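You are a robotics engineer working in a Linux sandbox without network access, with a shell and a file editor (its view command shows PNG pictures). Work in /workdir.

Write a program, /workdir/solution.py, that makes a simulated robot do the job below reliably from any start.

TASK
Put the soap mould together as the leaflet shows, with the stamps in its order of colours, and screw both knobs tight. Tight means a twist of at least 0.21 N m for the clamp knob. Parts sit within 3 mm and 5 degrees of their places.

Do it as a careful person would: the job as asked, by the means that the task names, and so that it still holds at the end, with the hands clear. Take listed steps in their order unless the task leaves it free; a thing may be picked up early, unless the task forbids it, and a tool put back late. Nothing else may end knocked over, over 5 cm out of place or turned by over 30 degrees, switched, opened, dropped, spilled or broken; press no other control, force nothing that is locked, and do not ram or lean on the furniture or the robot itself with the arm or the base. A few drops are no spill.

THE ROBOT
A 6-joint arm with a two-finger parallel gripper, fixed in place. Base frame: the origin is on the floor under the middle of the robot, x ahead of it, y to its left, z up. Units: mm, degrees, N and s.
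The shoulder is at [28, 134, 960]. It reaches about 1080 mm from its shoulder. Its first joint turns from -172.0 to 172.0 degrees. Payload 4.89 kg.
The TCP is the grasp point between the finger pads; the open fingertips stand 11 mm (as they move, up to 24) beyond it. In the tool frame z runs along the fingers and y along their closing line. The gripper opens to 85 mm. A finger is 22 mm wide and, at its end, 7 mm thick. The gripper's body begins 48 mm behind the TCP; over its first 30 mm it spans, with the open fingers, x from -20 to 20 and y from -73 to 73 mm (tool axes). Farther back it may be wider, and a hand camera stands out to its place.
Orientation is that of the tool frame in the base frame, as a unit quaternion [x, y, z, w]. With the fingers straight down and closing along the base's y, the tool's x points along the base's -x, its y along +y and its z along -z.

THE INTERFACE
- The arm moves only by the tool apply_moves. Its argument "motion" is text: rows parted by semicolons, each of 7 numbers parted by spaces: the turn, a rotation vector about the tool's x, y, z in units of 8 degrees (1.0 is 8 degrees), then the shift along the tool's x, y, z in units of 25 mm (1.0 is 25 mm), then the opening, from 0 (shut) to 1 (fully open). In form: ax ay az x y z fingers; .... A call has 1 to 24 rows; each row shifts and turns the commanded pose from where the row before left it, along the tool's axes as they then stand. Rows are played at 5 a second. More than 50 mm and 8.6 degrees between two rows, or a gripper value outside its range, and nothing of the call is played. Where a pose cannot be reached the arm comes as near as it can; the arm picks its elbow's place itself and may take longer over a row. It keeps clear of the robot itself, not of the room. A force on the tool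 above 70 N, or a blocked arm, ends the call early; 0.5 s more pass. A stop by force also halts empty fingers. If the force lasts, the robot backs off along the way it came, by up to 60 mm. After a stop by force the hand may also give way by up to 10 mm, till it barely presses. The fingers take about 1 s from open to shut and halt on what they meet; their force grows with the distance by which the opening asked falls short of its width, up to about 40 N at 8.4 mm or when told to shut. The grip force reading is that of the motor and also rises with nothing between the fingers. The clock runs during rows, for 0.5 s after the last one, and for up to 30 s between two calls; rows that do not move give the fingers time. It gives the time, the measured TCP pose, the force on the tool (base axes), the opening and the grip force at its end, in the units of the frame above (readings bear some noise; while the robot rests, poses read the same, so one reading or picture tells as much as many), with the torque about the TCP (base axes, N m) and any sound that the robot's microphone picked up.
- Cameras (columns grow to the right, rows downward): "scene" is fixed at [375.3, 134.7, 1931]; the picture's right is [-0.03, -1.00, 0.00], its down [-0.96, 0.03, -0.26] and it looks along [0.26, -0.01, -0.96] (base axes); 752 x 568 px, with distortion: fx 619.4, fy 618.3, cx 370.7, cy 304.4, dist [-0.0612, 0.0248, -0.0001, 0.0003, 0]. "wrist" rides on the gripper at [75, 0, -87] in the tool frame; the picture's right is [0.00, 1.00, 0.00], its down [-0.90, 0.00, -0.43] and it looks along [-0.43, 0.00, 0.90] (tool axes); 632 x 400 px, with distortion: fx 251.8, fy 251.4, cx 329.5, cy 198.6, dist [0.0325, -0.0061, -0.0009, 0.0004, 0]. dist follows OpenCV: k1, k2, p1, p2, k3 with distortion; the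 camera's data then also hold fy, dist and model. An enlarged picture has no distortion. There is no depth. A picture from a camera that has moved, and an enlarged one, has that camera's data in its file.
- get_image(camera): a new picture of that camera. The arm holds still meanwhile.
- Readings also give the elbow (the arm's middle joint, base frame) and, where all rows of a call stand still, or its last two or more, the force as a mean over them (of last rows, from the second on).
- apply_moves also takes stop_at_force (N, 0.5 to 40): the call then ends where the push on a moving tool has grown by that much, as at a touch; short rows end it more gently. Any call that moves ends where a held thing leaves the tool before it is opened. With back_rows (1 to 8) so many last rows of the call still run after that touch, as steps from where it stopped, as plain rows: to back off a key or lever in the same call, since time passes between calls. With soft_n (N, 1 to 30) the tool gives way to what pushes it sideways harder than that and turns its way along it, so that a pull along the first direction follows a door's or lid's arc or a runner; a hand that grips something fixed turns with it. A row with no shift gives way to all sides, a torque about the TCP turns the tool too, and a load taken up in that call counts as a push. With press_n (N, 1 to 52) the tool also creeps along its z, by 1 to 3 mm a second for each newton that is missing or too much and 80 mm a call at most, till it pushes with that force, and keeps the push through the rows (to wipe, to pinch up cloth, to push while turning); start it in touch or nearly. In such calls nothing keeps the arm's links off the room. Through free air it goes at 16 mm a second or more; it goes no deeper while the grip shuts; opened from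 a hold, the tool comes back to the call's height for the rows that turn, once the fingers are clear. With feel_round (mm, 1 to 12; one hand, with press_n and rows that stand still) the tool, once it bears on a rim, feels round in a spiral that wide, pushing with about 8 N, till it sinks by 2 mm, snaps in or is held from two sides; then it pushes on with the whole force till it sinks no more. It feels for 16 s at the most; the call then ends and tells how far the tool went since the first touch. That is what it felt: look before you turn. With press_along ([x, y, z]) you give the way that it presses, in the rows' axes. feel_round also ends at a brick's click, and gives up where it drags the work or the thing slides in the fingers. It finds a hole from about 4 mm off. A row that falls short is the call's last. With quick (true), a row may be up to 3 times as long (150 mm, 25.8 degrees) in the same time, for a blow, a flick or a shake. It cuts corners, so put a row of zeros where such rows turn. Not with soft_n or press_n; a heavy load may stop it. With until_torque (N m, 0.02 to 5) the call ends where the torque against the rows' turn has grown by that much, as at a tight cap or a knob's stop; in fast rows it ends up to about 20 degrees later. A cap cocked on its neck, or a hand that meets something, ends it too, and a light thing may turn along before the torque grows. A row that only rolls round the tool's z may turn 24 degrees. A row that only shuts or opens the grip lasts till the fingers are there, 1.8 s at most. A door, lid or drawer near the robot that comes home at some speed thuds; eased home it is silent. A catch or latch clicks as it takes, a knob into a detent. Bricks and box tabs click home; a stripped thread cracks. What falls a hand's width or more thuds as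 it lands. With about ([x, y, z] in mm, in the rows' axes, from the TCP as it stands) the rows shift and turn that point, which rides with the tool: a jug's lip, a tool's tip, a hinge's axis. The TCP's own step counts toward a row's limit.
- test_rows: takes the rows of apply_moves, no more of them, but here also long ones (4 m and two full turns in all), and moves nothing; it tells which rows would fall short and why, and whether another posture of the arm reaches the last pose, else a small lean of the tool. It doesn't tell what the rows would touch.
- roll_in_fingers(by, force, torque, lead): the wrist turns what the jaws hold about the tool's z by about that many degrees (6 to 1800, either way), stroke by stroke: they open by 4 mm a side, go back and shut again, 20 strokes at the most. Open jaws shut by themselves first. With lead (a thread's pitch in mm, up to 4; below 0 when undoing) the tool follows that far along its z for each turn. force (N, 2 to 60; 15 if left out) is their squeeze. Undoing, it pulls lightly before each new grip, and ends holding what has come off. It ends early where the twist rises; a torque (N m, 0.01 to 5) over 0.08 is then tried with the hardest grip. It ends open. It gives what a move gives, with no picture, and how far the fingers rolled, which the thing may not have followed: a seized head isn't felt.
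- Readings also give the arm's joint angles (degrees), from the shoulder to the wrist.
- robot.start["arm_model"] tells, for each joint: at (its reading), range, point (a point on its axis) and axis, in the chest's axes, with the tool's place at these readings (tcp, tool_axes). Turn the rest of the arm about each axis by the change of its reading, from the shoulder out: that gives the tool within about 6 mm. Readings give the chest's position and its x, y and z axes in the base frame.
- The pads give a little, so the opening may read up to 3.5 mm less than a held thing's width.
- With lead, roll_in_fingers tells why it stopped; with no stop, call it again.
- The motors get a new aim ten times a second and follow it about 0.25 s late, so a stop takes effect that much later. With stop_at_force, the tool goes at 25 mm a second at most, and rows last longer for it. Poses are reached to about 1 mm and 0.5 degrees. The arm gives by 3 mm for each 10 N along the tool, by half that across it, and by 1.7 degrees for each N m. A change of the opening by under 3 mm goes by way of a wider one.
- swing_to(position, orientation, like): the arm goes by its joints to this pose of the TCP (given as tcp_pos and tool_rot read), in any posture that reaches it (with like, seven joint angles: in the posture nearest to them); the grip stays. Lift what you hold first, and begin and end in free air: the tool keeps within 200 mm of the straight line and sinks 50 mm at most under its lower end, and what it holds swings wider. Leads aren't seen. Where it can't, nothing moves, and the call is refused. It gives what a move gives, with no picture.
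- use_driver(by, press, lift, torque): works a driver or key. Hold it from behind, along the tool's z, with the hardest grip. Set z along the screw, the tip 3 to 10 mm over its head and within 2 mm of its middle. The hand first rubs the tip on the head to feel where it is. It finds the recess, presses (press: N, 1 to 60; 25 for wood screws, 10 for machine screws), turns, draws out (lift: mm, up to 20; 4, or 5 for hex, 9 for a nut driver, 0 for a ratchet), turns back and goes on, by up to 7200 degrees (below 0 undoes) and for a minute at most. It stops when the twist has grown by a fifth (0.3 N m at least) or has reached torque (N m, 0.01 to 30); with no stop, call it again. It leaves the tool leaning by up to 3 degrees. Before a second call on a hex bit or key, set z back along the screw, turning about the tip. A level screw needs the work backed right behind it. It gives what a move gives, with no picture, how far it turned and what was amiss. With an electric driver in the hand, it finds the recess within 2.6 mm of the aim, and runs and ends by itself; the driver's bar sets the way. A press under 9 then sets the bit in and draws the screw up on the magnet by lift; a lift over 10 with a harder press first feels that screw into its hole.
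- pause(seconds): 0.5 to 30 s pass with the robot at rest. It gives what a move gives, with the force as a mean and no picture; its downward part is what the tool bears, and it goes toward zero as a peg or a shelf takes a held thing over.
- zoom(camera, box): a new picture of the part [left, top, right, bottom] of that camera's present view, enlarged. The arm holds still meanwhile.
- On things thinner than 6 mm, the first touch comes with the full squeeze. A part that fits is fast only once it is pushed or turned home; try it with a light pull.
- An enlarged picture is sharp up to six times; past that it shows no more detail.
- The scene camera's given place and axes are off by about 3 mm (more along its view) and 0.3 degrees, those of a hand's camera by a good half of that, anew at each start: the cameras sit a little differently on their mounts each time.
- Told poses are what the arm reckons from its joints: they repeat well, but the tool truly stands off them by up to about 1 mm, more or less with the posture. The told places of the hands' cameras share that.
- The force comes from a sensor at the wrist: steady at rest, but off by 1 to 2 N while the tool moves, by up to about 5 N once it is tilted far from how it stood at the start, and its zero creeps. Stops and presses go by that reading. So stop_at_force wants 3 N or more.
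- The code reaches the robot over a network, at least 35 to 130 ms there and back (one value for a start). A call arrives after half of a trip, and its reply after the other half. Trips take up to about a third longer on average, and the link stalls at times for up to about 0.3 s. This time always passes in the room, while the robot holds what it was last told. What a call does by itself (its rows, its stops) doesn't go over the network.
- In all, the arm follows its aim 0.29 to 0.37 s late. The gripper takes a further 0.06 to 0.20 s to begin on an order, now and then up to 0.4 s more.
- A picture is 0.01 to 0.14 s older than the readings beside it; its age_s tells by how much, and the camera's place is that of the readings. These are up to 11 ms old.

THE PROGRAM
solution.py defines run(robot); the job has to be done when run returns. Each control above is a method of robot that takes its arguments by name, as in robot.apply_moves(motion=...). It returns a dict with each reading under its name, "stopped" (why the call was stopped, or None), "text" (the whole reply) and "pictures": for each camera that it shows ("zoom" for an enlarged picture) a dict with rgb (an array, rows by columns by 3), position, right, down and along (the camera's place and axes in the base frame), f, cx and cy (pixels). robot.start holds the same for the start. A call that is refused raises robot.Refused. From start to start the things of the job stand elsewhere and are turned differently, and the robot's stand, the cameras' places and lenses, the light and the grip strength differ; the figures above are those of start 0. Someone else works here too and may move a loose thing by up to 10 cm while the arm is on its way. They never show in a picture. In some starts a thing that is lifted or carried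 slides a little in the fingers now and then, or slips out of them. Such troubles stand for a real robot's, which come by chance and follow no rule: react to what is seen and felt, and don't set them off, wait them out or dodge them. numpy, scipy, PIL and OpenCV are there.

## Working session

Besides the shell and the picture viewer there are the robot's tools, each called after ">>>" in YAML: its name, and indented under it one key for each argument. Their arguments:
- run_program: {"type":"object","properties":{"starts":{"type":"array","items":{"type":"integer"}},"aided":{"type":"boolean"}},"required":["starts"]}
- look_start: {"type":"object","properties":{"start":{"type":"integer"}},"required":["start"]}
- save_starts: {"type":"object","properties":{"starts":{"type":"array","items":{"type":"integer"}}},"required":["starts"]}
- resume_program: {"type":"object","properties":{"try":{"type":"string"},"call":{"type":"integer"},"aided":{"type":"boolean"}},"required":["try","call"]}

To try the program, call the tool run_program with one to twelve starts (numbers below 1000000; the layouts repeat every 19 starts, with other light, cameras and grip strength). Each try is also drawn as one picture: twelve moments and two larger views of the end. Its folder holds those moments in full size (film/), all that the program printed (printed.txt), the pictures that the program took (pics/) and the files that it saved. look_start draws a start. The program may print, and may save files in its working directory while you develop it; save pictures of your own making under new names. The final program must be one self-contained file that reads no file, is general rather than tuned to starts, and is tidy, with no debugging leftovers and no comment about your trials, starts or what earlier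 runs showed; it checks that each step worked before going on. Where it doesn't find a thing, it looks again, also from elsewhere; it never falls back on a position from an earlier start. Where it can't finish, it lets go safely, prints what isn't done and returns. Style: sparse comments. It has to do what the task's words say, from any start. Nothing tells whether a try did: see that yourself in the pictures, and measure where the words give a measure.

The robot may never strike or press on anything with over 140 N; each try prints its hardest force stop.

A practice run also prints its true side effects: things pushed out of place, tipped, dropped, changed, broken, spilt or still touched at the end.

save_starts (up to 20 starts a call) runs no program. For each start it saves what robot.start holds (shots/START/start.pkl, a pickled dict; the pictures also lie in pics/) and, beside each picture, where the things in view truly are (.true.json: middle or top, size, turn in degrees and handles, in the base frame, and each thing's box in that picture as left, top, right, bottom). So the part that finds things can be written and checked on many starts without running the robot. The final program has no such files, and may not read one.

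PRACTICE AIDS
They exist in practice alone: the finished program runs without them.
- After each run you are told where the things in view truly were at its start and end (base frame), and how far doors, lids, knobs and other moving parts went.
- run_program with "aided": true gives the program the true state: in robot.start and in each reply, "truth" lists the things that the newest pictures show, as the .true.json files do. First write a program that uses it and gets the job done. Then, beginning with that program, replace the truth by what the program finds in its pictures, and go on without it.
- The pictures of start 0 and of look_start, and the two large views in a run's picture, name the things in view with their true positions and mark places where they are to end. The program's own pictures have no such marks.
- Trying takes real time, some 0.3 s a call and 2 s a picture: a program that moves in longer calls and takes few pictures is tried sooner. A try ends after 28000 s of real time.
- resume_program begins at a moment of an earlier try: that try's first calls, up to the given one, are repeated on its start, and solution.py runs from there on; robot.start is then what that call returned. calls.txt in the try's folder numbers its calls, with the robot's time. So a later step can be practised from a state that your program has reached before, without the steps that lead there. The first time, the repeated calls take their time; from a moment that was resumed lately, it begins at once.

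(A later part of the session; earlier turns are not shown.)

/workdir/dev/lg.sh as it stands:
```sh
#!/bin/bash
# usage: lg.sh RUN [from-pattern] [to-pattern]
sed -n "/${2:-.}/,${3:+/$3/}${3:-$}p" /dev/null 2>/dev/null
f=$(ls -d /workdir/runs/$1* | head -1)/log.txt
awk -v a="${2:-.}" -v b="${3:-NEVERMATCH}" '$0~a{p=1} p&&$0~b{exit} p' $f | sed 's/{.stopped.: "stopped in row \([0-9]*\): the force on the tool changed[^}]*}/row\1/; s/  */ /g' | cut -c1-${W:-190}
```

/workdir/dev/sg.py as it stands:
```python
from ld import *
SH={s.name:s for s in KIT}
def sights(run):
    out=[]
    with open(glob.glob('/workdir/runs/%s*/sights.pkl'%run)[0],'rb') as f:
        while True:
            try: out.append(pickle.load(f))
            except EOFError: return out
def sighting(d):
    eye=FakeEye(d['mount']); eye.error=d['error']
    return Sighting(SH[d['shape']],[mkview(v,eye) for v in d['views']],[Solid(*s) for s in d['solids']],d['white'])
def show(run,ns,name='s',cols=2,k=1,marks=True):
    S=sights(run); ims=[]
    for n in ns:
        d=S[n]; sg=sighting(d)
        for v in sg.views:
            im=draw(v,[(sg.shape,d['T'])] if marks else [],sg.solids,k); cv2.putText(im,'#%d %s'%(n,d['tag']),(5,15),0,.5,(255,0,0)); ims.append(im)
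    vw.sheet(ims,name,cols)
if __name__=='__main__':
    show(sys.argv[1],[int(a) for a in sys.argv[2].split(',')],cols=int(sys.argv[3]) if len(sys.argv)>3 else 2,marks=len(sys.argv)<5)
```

View /workdir/v/s.png

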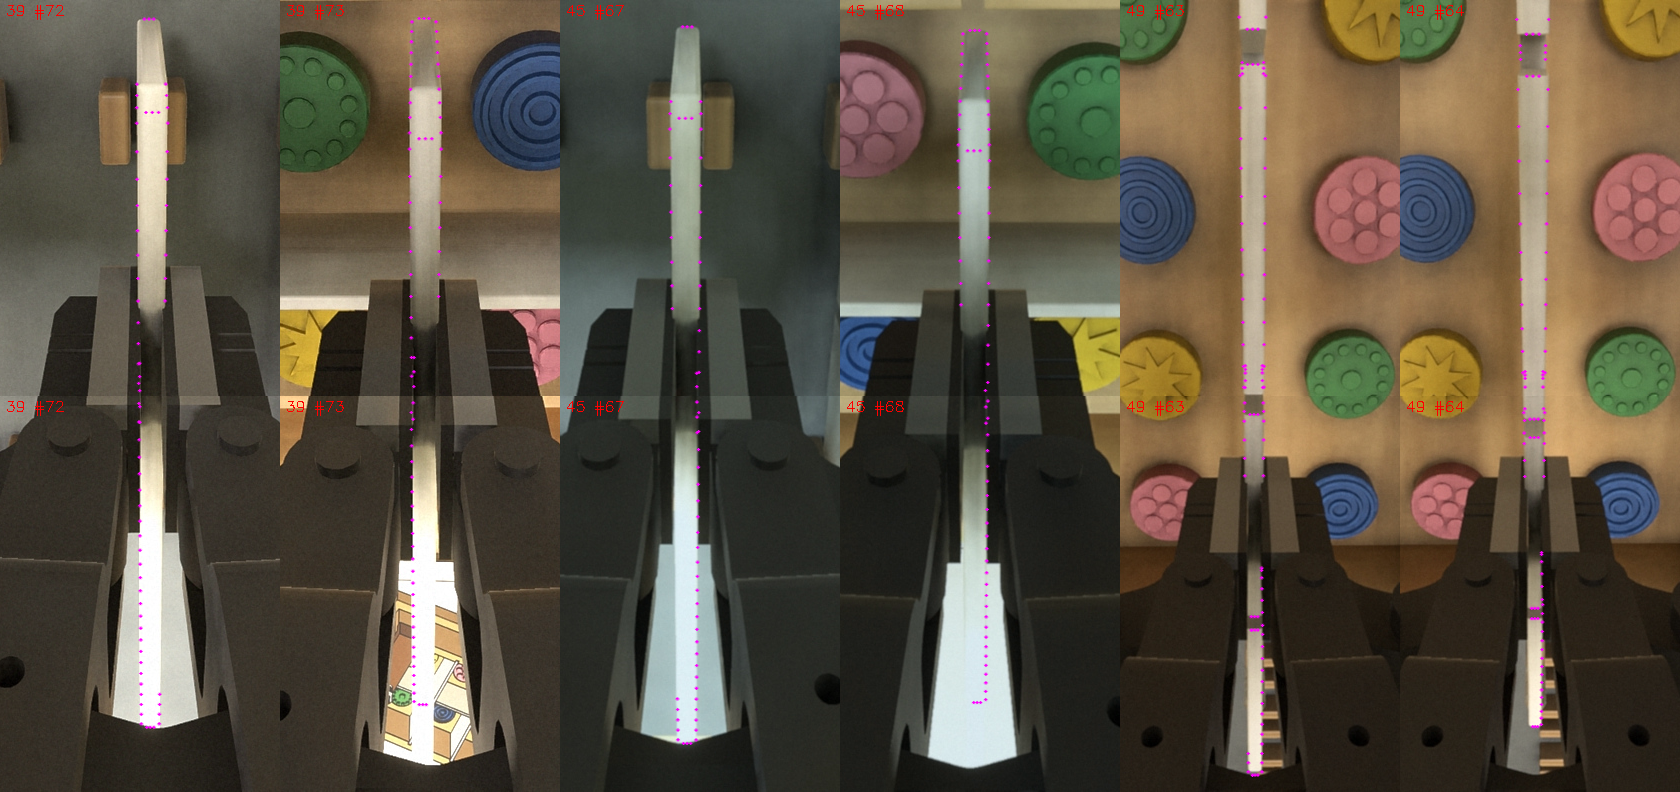

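```bash
cd /workdir; dev/lg.sh 021_start46 "PLACE 13" "PLACE 18" | grep -v "inspect\|pick#\|stock" | cut -c1-115 | head -48; echo; dev/lg.sh 021_start49 "PLACE 12" "PLACE 13" | cut -c1-120;  dev/lg.sh 021_start49 "PLACE 18" | cut -c1-120 | grep -v "inspect\|hold#"
```

```text
 426 649.5 PLACE 13 short divider
 431 659.4 plan final c0.0 play 14 tool [ -30.4 341.1 30.5 180. 0.1 -180. ] -> [ 30. -0. 48.4 180. -0. 180. ]
 445 680.0 hold#74 [ 0. -1.1 -0.3 -0.2 0.1 0. ] 0.92 w 3.9 
 448 684.8 hold#75 [ 0. -0. 0.1 0.1 -0.1 0. ] 0.92 w 3.9 
 451 695.2 push True [ 0.4 -0.6 0.3] F [-0.2 0.6 4.2] w 3.9
 455 698.9 advance#76 [ 0. 0.1 0.3 -0.1 -0.1 0.1] 0.92
 455 698.9 PLACE 14 short divider
 459 705.5 plan final c0.1 play 14 tool [-30.4 379.9 30.5 179.6 0.1 180. ] -> [ 30. 60. 48.4 180. -0. 180. ]
 472 724.0 hold#79 [ 3.3 -1.1 -2. -0.2 0.4 0.1] 0.91 w 3.9 SLID
 475 728.7 hold#80 [-0.9 -0. 0.9 0.2 -1.5 -0. ] 0.92 w 3.9 
 482 751.5 push False [-0.8 -0.8 2.4] F [-4.1 0. 6.8] w 3.9
 486 756.1 hold#81 [ 0.1 0. 0.1 0. 0.1 -0. ] 0.92 w 3.9 
 489 763.0 apply_moves row11 F [0.4, 0.4, 0.7] w 3.9 34.2 z 815.8
 493 778.8 push False [-0.6 0.2 2.4] F [-6.8 0. 8.3] w 3.9
 497 783.4 hold#82 [ 0. -0. 0.1 -0. -0. -0. ] 0.92 w 3.9 
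 500 790.2 apply_moves row8 F [-2.6, 0.2, -0.2] w 3.9 33.9 z 822.3
 502 797.5 apply_moves row5 F [-0.4, -0.2, -0.2] w 3.9 34.4 z 815.6
 504 805.7 push False [-0.2 -0.2 2.3] F [-7.2 -0.4 8.9] w 3.9
 505 808.1 TROUBLE the short divider does not go in
 510 816.8 hold#83 [-0. -0. -0.3 -0. 0.1 0.1] 0.92 w 3.9 
 514 822.4 apply_moves row5 F [-0.2, 0.2, -0.5] w 3.9 34.2 z 797.6
 521 835.3 plan final c0.1 play 14 tool [-30.3 419. 30.7 179.6 0.2 180. ] -> [ 30. 60. 48.4 180. -0. 180. ]
 535 855.5 hold#86 [ 0. -1.1 -0.3 -0.2 0.1 0.1] 0.92 w 3.9 
 538 860.4 hold#87 [ 0. -0. -0. 0.1 -0.1 -0. ] 0.92 w 3.9 
 541 867.2 apply_moves row10 F [0.2, -0.1, -0.2] w 3.9 34.8 z 821.7
 543 876.5 push True [1. 0.3 0.6] F [-0.5 -0.2 3.2] w 3.9
 547 880.9 advance#88 [ 0. -0.3 0.3 0.2 -0. 0.1] 0.92
 547 880.9 PLACE 15 short divider
 551 887.5 plan final c0.2 play 14 tool [-200.6 -309.2 30.4 179.5 -0.1 90.4] -> [ 30. -60. 48.3 180. -0. 180. ]
 565 908.9 hold#91 [ 0.2 -1.1 0.1 -0.3 0.6 0.1] 0.91 w 3.9 
 568 914.4 hold#92 [ 0.1 -0.2 -0. 0.3 -0. 0.1] 0.92 w 3.9 
 571 921.2 apply_moves row10 F [2.1, 0.0, -1.7] w 3.9 33.2 z 821.7
 575 936.7 push False [ 2.8 -0.5 3.8] F [10.2 -0.1 7. ] w 3.9
 579 941.3 hold#93 [ 0. 0. -0.2 0.2 0.1 -0.1] 0.91 w 3.9 
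 582 951.5 push True [ 0.4 -0. -0.5] F [ 0.8 -0.2 3.2] w 3.9
 586 955.5 advance#94 [-0. -0.1 0.4 0.1 0.1 0.1] 0.92
 586 955.5 PLACE 16 clamp bar
 592 962.7 plan final c0.0 play 14 tool [ 0. -349.9 16.6 -180. 0.1 -180. ] -> [ 0. 139. 65.7 180. -0. 180. ]
 605 982.0 hold#97 [-0. -1.1 0.4 -0.1 0.1 -0.1] 0.94 w 36.1 
 608 986.8 hold#98 [-0. -0.2 -0. -0. 0.1 0.1] 0.93 w 36.1 
 613 994.7 apply_moves row9 F [0.8, 0.7, -0.1] w 36.1 36.2 z 841.7
 615 1002.2 apply_moves row4 F [0.2, 0.1, -0.3] w 36.1 36.5 z 841.6
 617 1008.5 apply_moves row4 F [0.3, 0.0, 0.4] w 36.1 36.7 z 841.4
 617 1010.1 push False [ 0.9 -0.6 8.2] F [0.3 0. 0.4] w 36.1
 621 1014.0 hold#99 [ 0. 0.1 -0.1 0. 0. -0. ] 0.94 w 36.1 
 626 1021.2 apply_moves row10 F [0.9, 0.2, 0.1] w 36.1 37.0 z 841.4
 628 1028.7 apply_moves row4 F [0.7, 0.0, -0.3] w 36.1 36.8 z 841.4
 630 1035.1 apply_moves row4 F [0.2, -0.1, 0.1] w 36.1 36.7 z 841.2

 371 620.8 PLACE 12 long divider
 376 628.1 inspect#60 long divider [-60. 302.2 2.4 0.4 0. 0. ] [-0.1 0.1 -0.1] 0.95
 376 628.1 plan final c0.4 play 14 tool [ -32. 302. 30.8 179.6 -0. -180. ] -> [ 0.1 28. 48.4 179.9 0. -90. ]
 379 633.6 pick#61 [ 0.1 -0.1 0.1 -0. 0.1 -0. ] 0.92
 387 645.0 hold#62 [ 0.1 -0.4 -0.1 -0.1 -0.4 0.1] 0.96 w 4.0 
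 390 651.0 hold#63 [-0. -0. -0.1 -0. -0. -0. ] 0.97 w 4.0 
 393 658.1 apply_moves row7 F [1.1, 1.0, 1.0] w 4.0 37.0 z 829.9
 395 665.2 apply_moves row3 F [0.3, 0.9, 0.1] w 4.0 36.8 z 830.3
 397 671.4 apply_moves row3 F [0.4, 0.2, 1.1] w 4.0 37.4 z 830.0
 397 673.3 push False [-0.7 0.7 14.8] F [0.4 0.2 1.1] w 4.0
 401 677.9 hold#64 [ 0.8 -0. -5.8 0. 9.9 -0. ] 0.97 w 4.0 SLID
 404 693.1 push True [-0. -0. 1.] F [-1.2 5. 7. ] w 4.0
 408 696.7 advance#65 [ 1.2 -0.9 -1.4 -0.9 0. -0.1] 0.82
 549 934.0 PLACE 18 knob
 553 939.6 TROUBLE a knob is not where it was
 570 953.1 stock#92 knob [-327. -204.7 44.2 -2.1 4.9 2.2] 0.42
 570 953.1 stock#93 knob [-135.9 -151.3 -9. -0.1 -0.1 17.2] 0.92
 570 953.1 stock#94 knob [-243.9 -140.5 5.9 -5.3 -41.7 2.1] 0.55
 570 953.1 stock#95 knob [-135.9 -151.3 -9. -0.1 -0.1 17.2] 0.92
 574 965.5 plan final c1.1 play 14 tool [-135.9 -151. 9.1 180. 0.1 -162.8] -> [ 0.1 139. 78.6 179.9 -0. -135. ]
 576 969.4 pick#97 [ 0.1 -0. 0.1 0. -0. -0. ] 0.92
 588 990.7 push True [ 0.1 0.1 -0.5] F [-0.9 1.5 4.2] w 29.6
 591 1124.9 roll_in_fingers {'stopped': 'the twist at the wrist rose to the torque asked for'} F [0.4, 0.7, -0.9] w 44.8
 594 1168.7 advance#100 [-0.4 -0. -1.9 -0.2 0.4 3.5] 0.91
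 594 1168.7 PLACE 19 knob
 598 1174.6 plan stage c3.8 play 14 tool [-256.2 -132.2 6.6 -168.3 4.4 -161.8] -> [ 15. -310. 11. 180. -28. -180.]
 600 1177.8 pick#102 [ 0.2 -0.2 0. 0. 0. -0. ] 0.94
 614 1200.1 apply_moves row6 F [1.3, 0.6, -0.6] w 29.6 41.2 z 777.7
 620 1211.1 plan final c0.0 play 14 tool [ 9.6 -309.4 8.6 179.8 0. 179.9] -> [ 0.1 -139. 78.5 180. -0.1 -180. ]
 622 1214.8 pick#106 [ 0. -0.2 0.1 -0. 0. -0. ] 0.94
 638 1241.7 push True [-0.1 -0.3 -0.4] F [-0.7 1.4 4.5] w 29.6
 641 1377.3 roll_in_fingers {'stopped': 'the twist at the wrist rose to the torque asked for'} F [0.0, 0.7, -0.9] w 44.8
 644 1422.7 advance#109 [-1.2 0.1 -1.9 -0.5 0.7 1.6] 0.91
```

```bash
cd /workdir; dev/lg.sh 021_start38 "PLACE 10" "PLACE 12" | cut -c1-135;  dev/lg.sh 021_start38 "PLACE 14" | cut -c1-135 | grep -v stock | head -32; for s in 38 39 45 46 47 49; do grep -h " push " runs/021_start$s/log.txt | head -13 | awk '{printf "%s", substr($4,1,1)}'; echo -n " stops: "; awk '/PLACE 8/{exit} /stopped/{n++} END{print n}' runs/021_start$s/log.txt; done
```

```text
 312 511.0 PLACE 10 mould end
 316 520.5 inspect#50 mould end [ 38.1 418.7 1.8 -179.4 0. -86.3] [-0.2 -0.1 0.6] 0.97
 316 520.5 plan stage c11.4 play 14 tool [ 38.4 411.2 25. -179.3 37. -85.9] -> [-200. 192.5 25.2 -180. 37. -90.1]
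 319 528.9 pick#51 [-1.1 0.4 -0.5 -0.2 -0.1 0. ] 0.85
 323 534.2 apply_moves row2 F [-1.0, 0.2, 2.1] w 23.6 0.1 z 799.3
 323 536.4 TROUBLE the fingers met something beside the mould end
 329 546.3 inspect#52 mould end [ -89.5 503.4 -1.8 -177.3 -3.6 -125.3] [ 0.2 -0.3 -0.4] 0.94
 329 546.3 plan final c2.9 play 14 tool [-105.1 483.6 28.3 177.3 3.6 54.7] -> [ 27. 123. 48.6 180. 0. 180. ]
 333 554.0 pick#53 [ 0.2 0.1 -0.1 -0. -0.2 -0. ] 0.88
 344 570.1 hold#54 [-1.2 0.8 -0.5 0.2 0.4 -0.2] 0.91 w 10.0 
 347 576.9 hold#55 [-0.2 0. 0.3 -0. -0.1 0.1] 0.91 w 10.0 
 350 586.7 push True [0.4 0.2 0.5] F [-2.2 0.1 5. ] w 10.0
 354 590.9 advance#56 [-0.3 -0.4 0. 0.2 0.4 0.1] 0.94
 354 590.9 PLACE 11 mould end
 358 598.3 inspect#57 mould end [ 38.4 418.4 1.6 -179.5 0. -86.3] [ 1.4 -0.7 0.8] 0.97
 358 598.3 plan stage c10.1 play 14 tool [ 38.7 410.9 24.8 -179.4 37. -85.9] -> [-145.3 -514.7 16.2 180. 37. 134.9]
 361 606.0 pick#58 [-1.1 0.6 -0.5 -0.1 -0.3 0.1] 0.88
 367 614.5 apply_moves row2 F [-0.8, 0.4, 2.0] w 24.0 0.0 z 798.4
 367 616.6 TROUBLE the fingers met something beside the mould end
 373 625.5 inspect#59 mould end [ 38.2 418.4 1.8 -179.4 0.1 -86.3] [ 1.2 -0.4 0.3] 0.97
 373 625.5 plan stage c10.3 play 14 tool [ 38.5 410.8 25. -179.2 37.1 -85.8] -> [-145.3 -514.7 16.2 180. 37. 134.9]
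 376 632.8 pick#60 [-0.3 0.4 -0.5 -0.3 -0.1 0.2] 0.88
 388 651.7 hold#61 [ 7.7 1.2 9.9 -0.8 0.3 -0.3] 0.93 w 10.0 SLID
 392 665.1 hold#62 [ 2.5 0.2 3.6 0.4 -0.3 0.2] 0.94 w 10.0 SLID
 404 687.3 inspect#63 mould end [-140.5 -519.8 -6.6 -0.2 0.1 -44.9] [-1.8 -0.2 -0.1] 0.97
 404 687.3 plan final c1.2 play 14 tool [-121.3 -538.8 21.9 -179.8 -0.1 135.1] -> [ 27. -123. 48.4 180. 0. 180. ]
 407 691.1 pick#64 [ 0. -0.1 -0.1 0. 0. -0. ] 0.88
 415 702.1 hold#65 [-0.9 1.2 0. 0.4 -0. -0.1] 0.94 w 10.0 
 418 707.0 hold#66 [-0. -0. 0. 0. -0.1 -0. ] 0.94 w 10.0 
 421 717.0 push True [-0.2 -0.1 0.2] F [-1.5 0.8 6.1] w 10.0
 425 720.5 advance#67 [ 0.3 0.2 0.3 -0.1 -0.2 0. ] 0.94
 485 819.7 PLACE 14 short divider
 489 826.2 inspect#78 short divider [-59.9 380.6 2.5 0.5 -0.1 0. ] [ 0.1 -0.2 0.5] 0.93
 489 826.2 plan final c0.1 play 14 tool [ -30. 380.4 31. 179.5 0.1 -180. ] -> [ 30. 60. 48.4 180. 0. 180. ]
 492 830.3 pick#79 [-0.5 0. 0. -0. 0. -0. ] 0.93
 500 840.9 hold#80 [ 0.1 1.1 -0.3 0.4 0.3 -0.1] 0.91 w 4.0 
 501 840.9 apply_moves {'stopped': 'stopped in row 11: the held thing left the tool; the commanded pose is now the measured one', 'hear
 501 844.8 TROUBLE the move ended early: stopped in row 11: the held thing left the tool; the commanded pose is now the measured one
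 523 869.2 inspect#85 short divider [-60.9 421.9 2. -7.5 -0.2 -0.1] [-1. 1.9 -0.3] 0.91
 523 869.2 plan final c0.6 play 14 tool [ -91. 425.6 30. -172.5 0.2 179.9] -> [-30. 60. 48.4 180. 0. 180. ]
 526 872.9 pick#86 [-0.5 -0.2 -0. -0. 0.1 0.1] 0.95
 537 888.4 hold#87 [-1. 0.9 3.5 0.6 5.7 0. ] 0.89 w 4.0 SLID
 540 897.5 hold#88 [-0.9 0.1 5.6 -0.4 2.4 0.1] 0.81 w 4.0 SLID
 543 908.9 apply_moves row11 F [-1.0, 0.3, 1.3] w 4.0 36.2 z 820.4
 545 918.2 push True [0.5 0. 1.7] F [-1.7 0.7 8. ] w 4.0
 549 922.2 advance#89 [-0.7 0.5 -0.1 -0.3 -0.1 -0. ] 0.94
 549 922.2 PLACE 15 short divider
 553 928.0 inspect#90 short divider [-46.6 278.5 -3.8 89.9 -0. 1.4] [-0.1 0.2 0.1] 0.98
 553 928.0 plan stage c13.2 play 14 tool [ -54.9 278.3 19.9 -179.8 45. -178.5] -> [-176.4 230. 65.8 180. -45. 179.9]
 556 939.2 pick#91 [ 0.5 0.4 0.2 0.1 -0. 0.1] 0.92
 561 947.9 TROUBLE the fingers did not close on the short divider
 568 958.8 inspect#92 short divider [-44.7 285.3 -3.1 90. 0.2 5.3] [ 1.5 0.3 -7. ] 0.51
 568 958.8 TROUBLE a short divider is not where it was
 588 982.1 inspect#97 short divider [-45.1 290.7 -3.9 89.7 -0.1 5.3] [-0. -0.5 0.1] 0.97
 588 982.1 plan stage c13.2 play 14 tool [ -53.4 290. 19.8 -179.6 45.1 -174.4] -> [-176.4 230. 65.8 180. -45. 179.9]
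 591 991.5 pick#98 [ 0.8 0.5 0.1 0.2 -0. 0. ] 0.91
 599 1009.0 TROUBLE the fingers did not close on the short divider
 606 1019.6 inspect#99 short divider [-52.1 288.7 -5.3 119.6 -0.2 0. ] [-8. -2. 1.2] 0.91
 606 1019.6 plan stage c17.8 play 14 tool [ -52.2 279.5 15.1 -160.4 -0.2 0. ] -> [-200. -280. 6.5 180. 0. 89.9]
 611 1036.4 pick#100 [ 0.2 -0. -0.1 0.2 -0. -0. ] 0.95
 618 1047.1 apply_moves {} F [-6.4, 16.4, 23.9] w 11.2 39.7 z 795.1
 619 1048.8 apply_moves {} F [-6.3, 15.9, 23.9] w 10.8 39.4 z 795.2
 619 1050.2 TROUBLE the fingers did not close on the short divider
TTTTTTTTTTTTT stops: 1
TTTTTTTTTTTTT stops: 
TTTTTTTTTTTTT stops: 1
TTTTTTTTTTTTT stops: 
TTTTTTTTTTTTF stops: 1
TTTTTTTTTTTTF stops: 
```

```bash
cd /workdir; for s in 38 46 49; do stat -c '%y' runs/021_start$s/state00.pkl runs/021_start$s/state08.pkl runs/021_start$s/state13.pkl runs/021_start$s/log.txt | cut -c12-19 | tr '\n' ' '; grep "PLACE 0 \|PLACE 8\|PLACE 13" runs/021_start$s/log.txt | awk '{printf "%s ", $2}'; tail -n1 runs/021_start$s/log.txt | cut -c1-12; done; stat -c '%y %n' runs/019_start29/state{00,08,13}.pkl runs/019_start29/log.txt runs/020_start29/state{13,18,19}.pkl runs/020_start29/log.txt | cut -c12-19,36-; nproc; cat > dev/tmp.py <<'EOF'
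from sg import *
show('021_start46',[94,99,102],cols=2,marks=False)
EOF
./py dev/tmp.py; dev/lg.sh 021_start46 "PLACE 16" "PLACE 18" | grep "push\|TROU\|advance" | cut -c1-100
```

```text
00:47:55 00:55:05 01:03:32 01:14:09 43.4 423.9 774.0  712 1216.3 
00:47:38 00:54:51 01:00:44 01:38:38 37.3 411.5 649.5  909 1899.7 
00:47:48 00:54:18 01:01:49 01:20:35 47.2 412.7 696.7  648 1427.7 
22:22:12 runs/019_start29/state00.pkl
22:27:13 runs/019_start29/state08.pkl
22:33:07 runs/019_start29/state13.pkl
22:55:46 runs/019_start29/log.txt
23:46:57 runs/020_start29/state13.pkl
23:52:40 runs/020_start29/state18.pkl
00:06:32 runs/020_start29/state19.pkl
00:15:50 runs/020_start29/log.txt
2
 617 1010.1 push False [ 0.9 -0.6 8.2] F [0.3 0. 0.4] w 36.1
 630 1036.7 push False [ 0.9 -0.7 8.1] F [ 0.2 -0.1 0.1] w 36.1
 643 1064.6 push False [ 0.6 -0.5 3.8] F [-0.7 -2.9 11.4] w 36.1
 644 1066.8 TROUBLE the clamp bar does not go in
 682 1139.4 push False [ 1. -0.4 3.8] F [-1. -2.9 11.2] w 36.1
 694 1164.7 push False [ 0.9 -0.3 3.7] F [ 0.1 -0.1 9.8] w 36.1
 707 1196.5 push False [ 1.1 -0.1 4.1] F [-1.3 -1.3 11.5] w 36.1
 708 1198.6 TROUBLE the clamp bar does not go in
 748 1269.1 push False [ 0.6 -0.5 3.9] F [-0.4 -0.9 10.9] w 36.1
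 761 1299.9 push False [ 0.9 -0.3 3.5] F [0.4 0.1 9.6] w 36.1
 774 1326.7 push False [ 1. -0.3 3.9] F [-0.9 -0.8 11.1] w 36.1
 775 1328.8 TROUBLE the clamp bar does not go in
 811 1397.1 push False [ 0.9 -0.3 3.9] F [-0.4 -0.7 9.8] w 36.1
 818 1411.5 push True [ 0.2 0.2 -0.1] F [ 0.4 -0.2 5. ] w 36.1
 822 1415.4 advance#121 [ 0.4 0.3 0.3 0. -0.6 0.2] 0.95
 850 1456.7 push True [0.4 0.4 0.5] F [-0.6 0.3 4.4] w 36.1
 854 1460.6 advance#126 [-0.2 -0. 0.6 -0.1 0.7 0. ] 0.94
```

View /workdir/v/s.png

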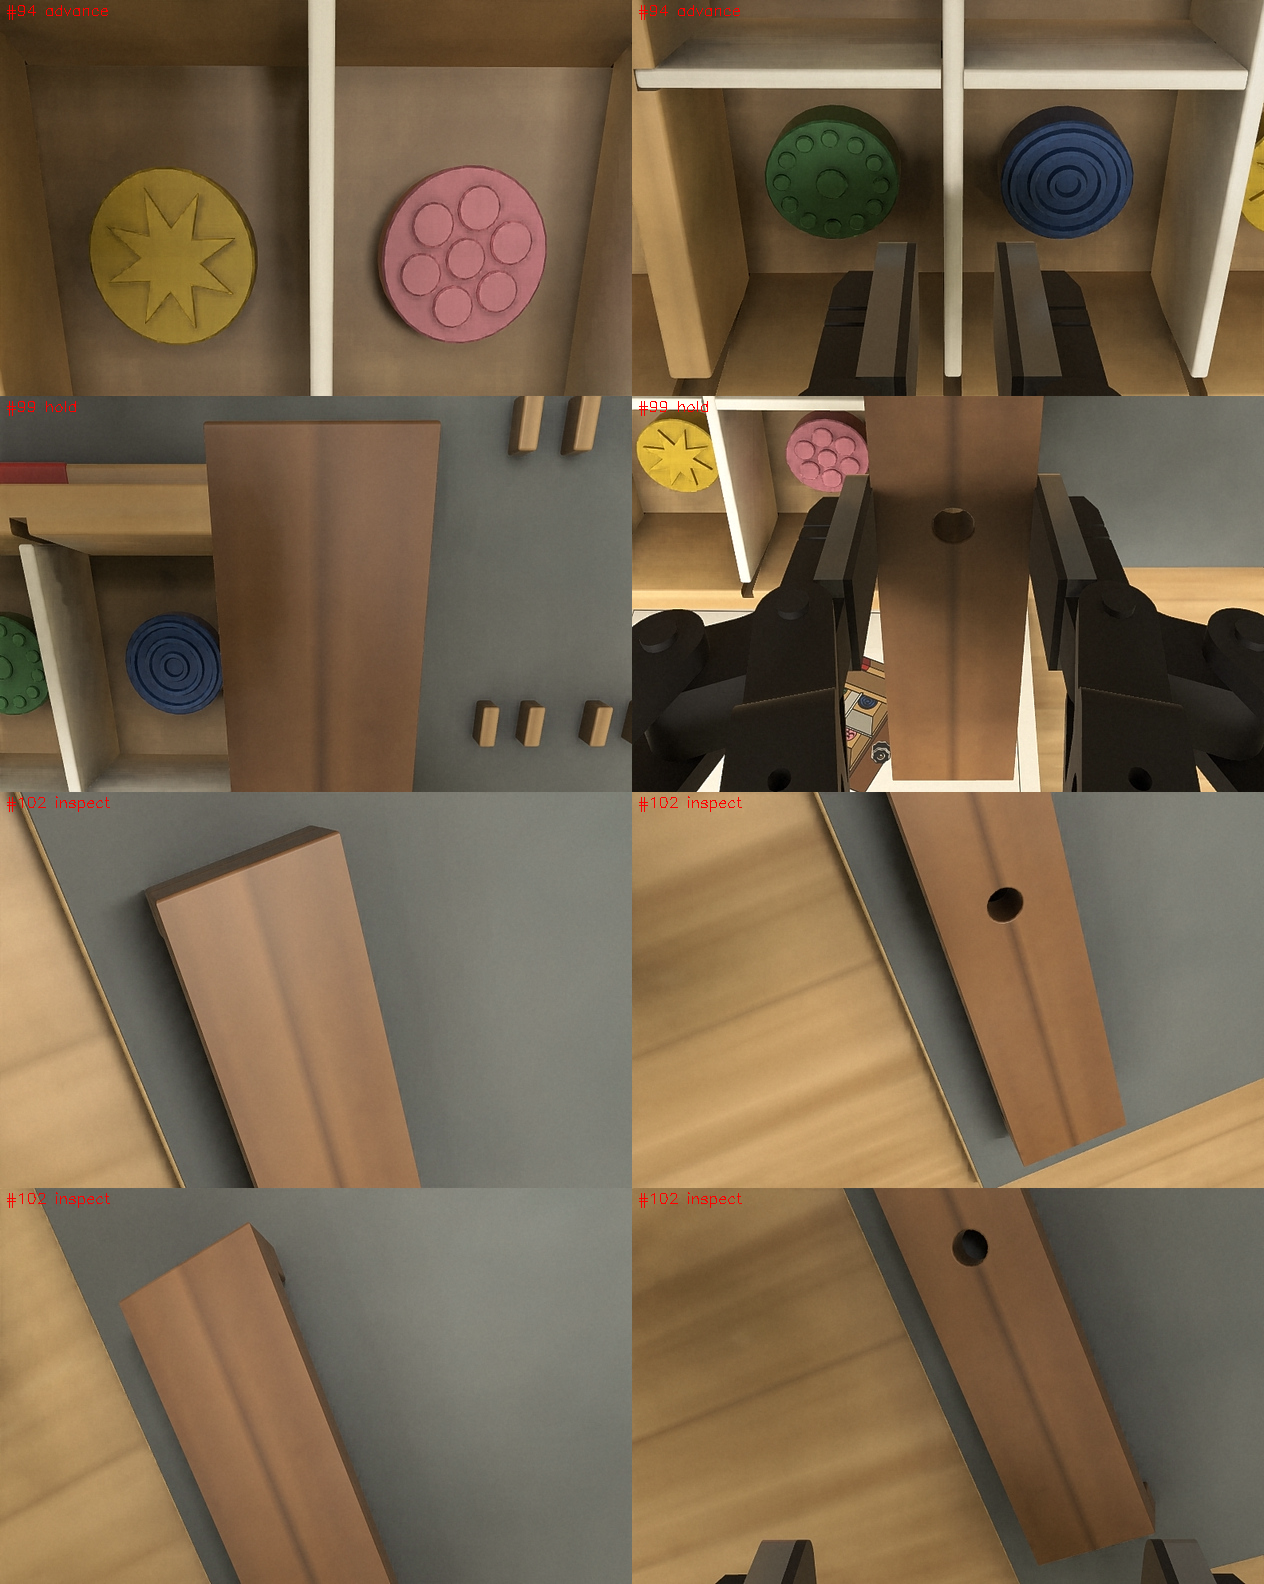

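```bash
cd /workdir; ls; ls src dev runs; wc -l src/*
```

```text
dev
pics
py
runs
shots
solution.py
src
start0
v
dev:
build.py
cal.pkl
cal10.pkl
collect.py
e1.py
e2.py
e3.py
e4.py
e5.py
e6.py
ex_head.py
exh.py
exi.py
ld.py
leaf.pkl
lg.sh
lib.py
log.py
m1.py
m2.py
meas.py
r.py
sg.py
st_bars.pkl
st_cal.pkl
st_ends.pkl
st_knob.pkl
st_long.pkl
st_shorts.pkl
st_side.pkl
st_sides.pkl
stock19.pkl
stock20.pkl
stock21.pkl
stock22.pkl
stock23.pkl
stock24.pkl
stock25.pkl
stock26.pkl
stock27.pkl
stock28.pkl
stock29.pkl
stock30.pkl
stock31.pkl
stock32.pkl
stock33.pkl
stock34.pkl
stock35.pkl
stock36.pkl
stock37.pkl
t1.py
t2.py
t3.py
t4.py
t5.py
t6.py
t7.py
t8.py
t9.py
tmp.pkl
tmp.py
tmp2.pkl
vw.py

runs:
002_start1
003_start0
004_start0
005_start0
006_start0
007_start10
008_start10
009_start0
009_start3
010_start0
011_start0
012_start10
013_start10
014_start10
015_start10
016_start10
017_start19
017_start20
017_start21
017_start22
017_start23
017_start24
017_start25
017_start26
017_start27
017_start28
017_start29
017_start30
018_start31
018_start32
018_start33
018_start34
018_start35
018_start36
018_start37
019_start29
020_start29
021_start38
021_start39
021_start40
021_start41
021_start42
021_start43
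021_start44
021_start45
021_start46
021_start47
021_start49
021_start54

src:
a_geometry.py
b_kit.py
c_arm.py
d_vision.py
e_bench.py
f_find.py
g_plan.py
h_job.py
  156 src/a_geometry.py
  169 src/b_kit.py
  145 src/c_arm.py
  238 src/d_vision.py
  117 src/e_bench.py
  299 src/f_find.py
  185 src/g_plan.py
  373 src/h_job.py
 1682 total
```

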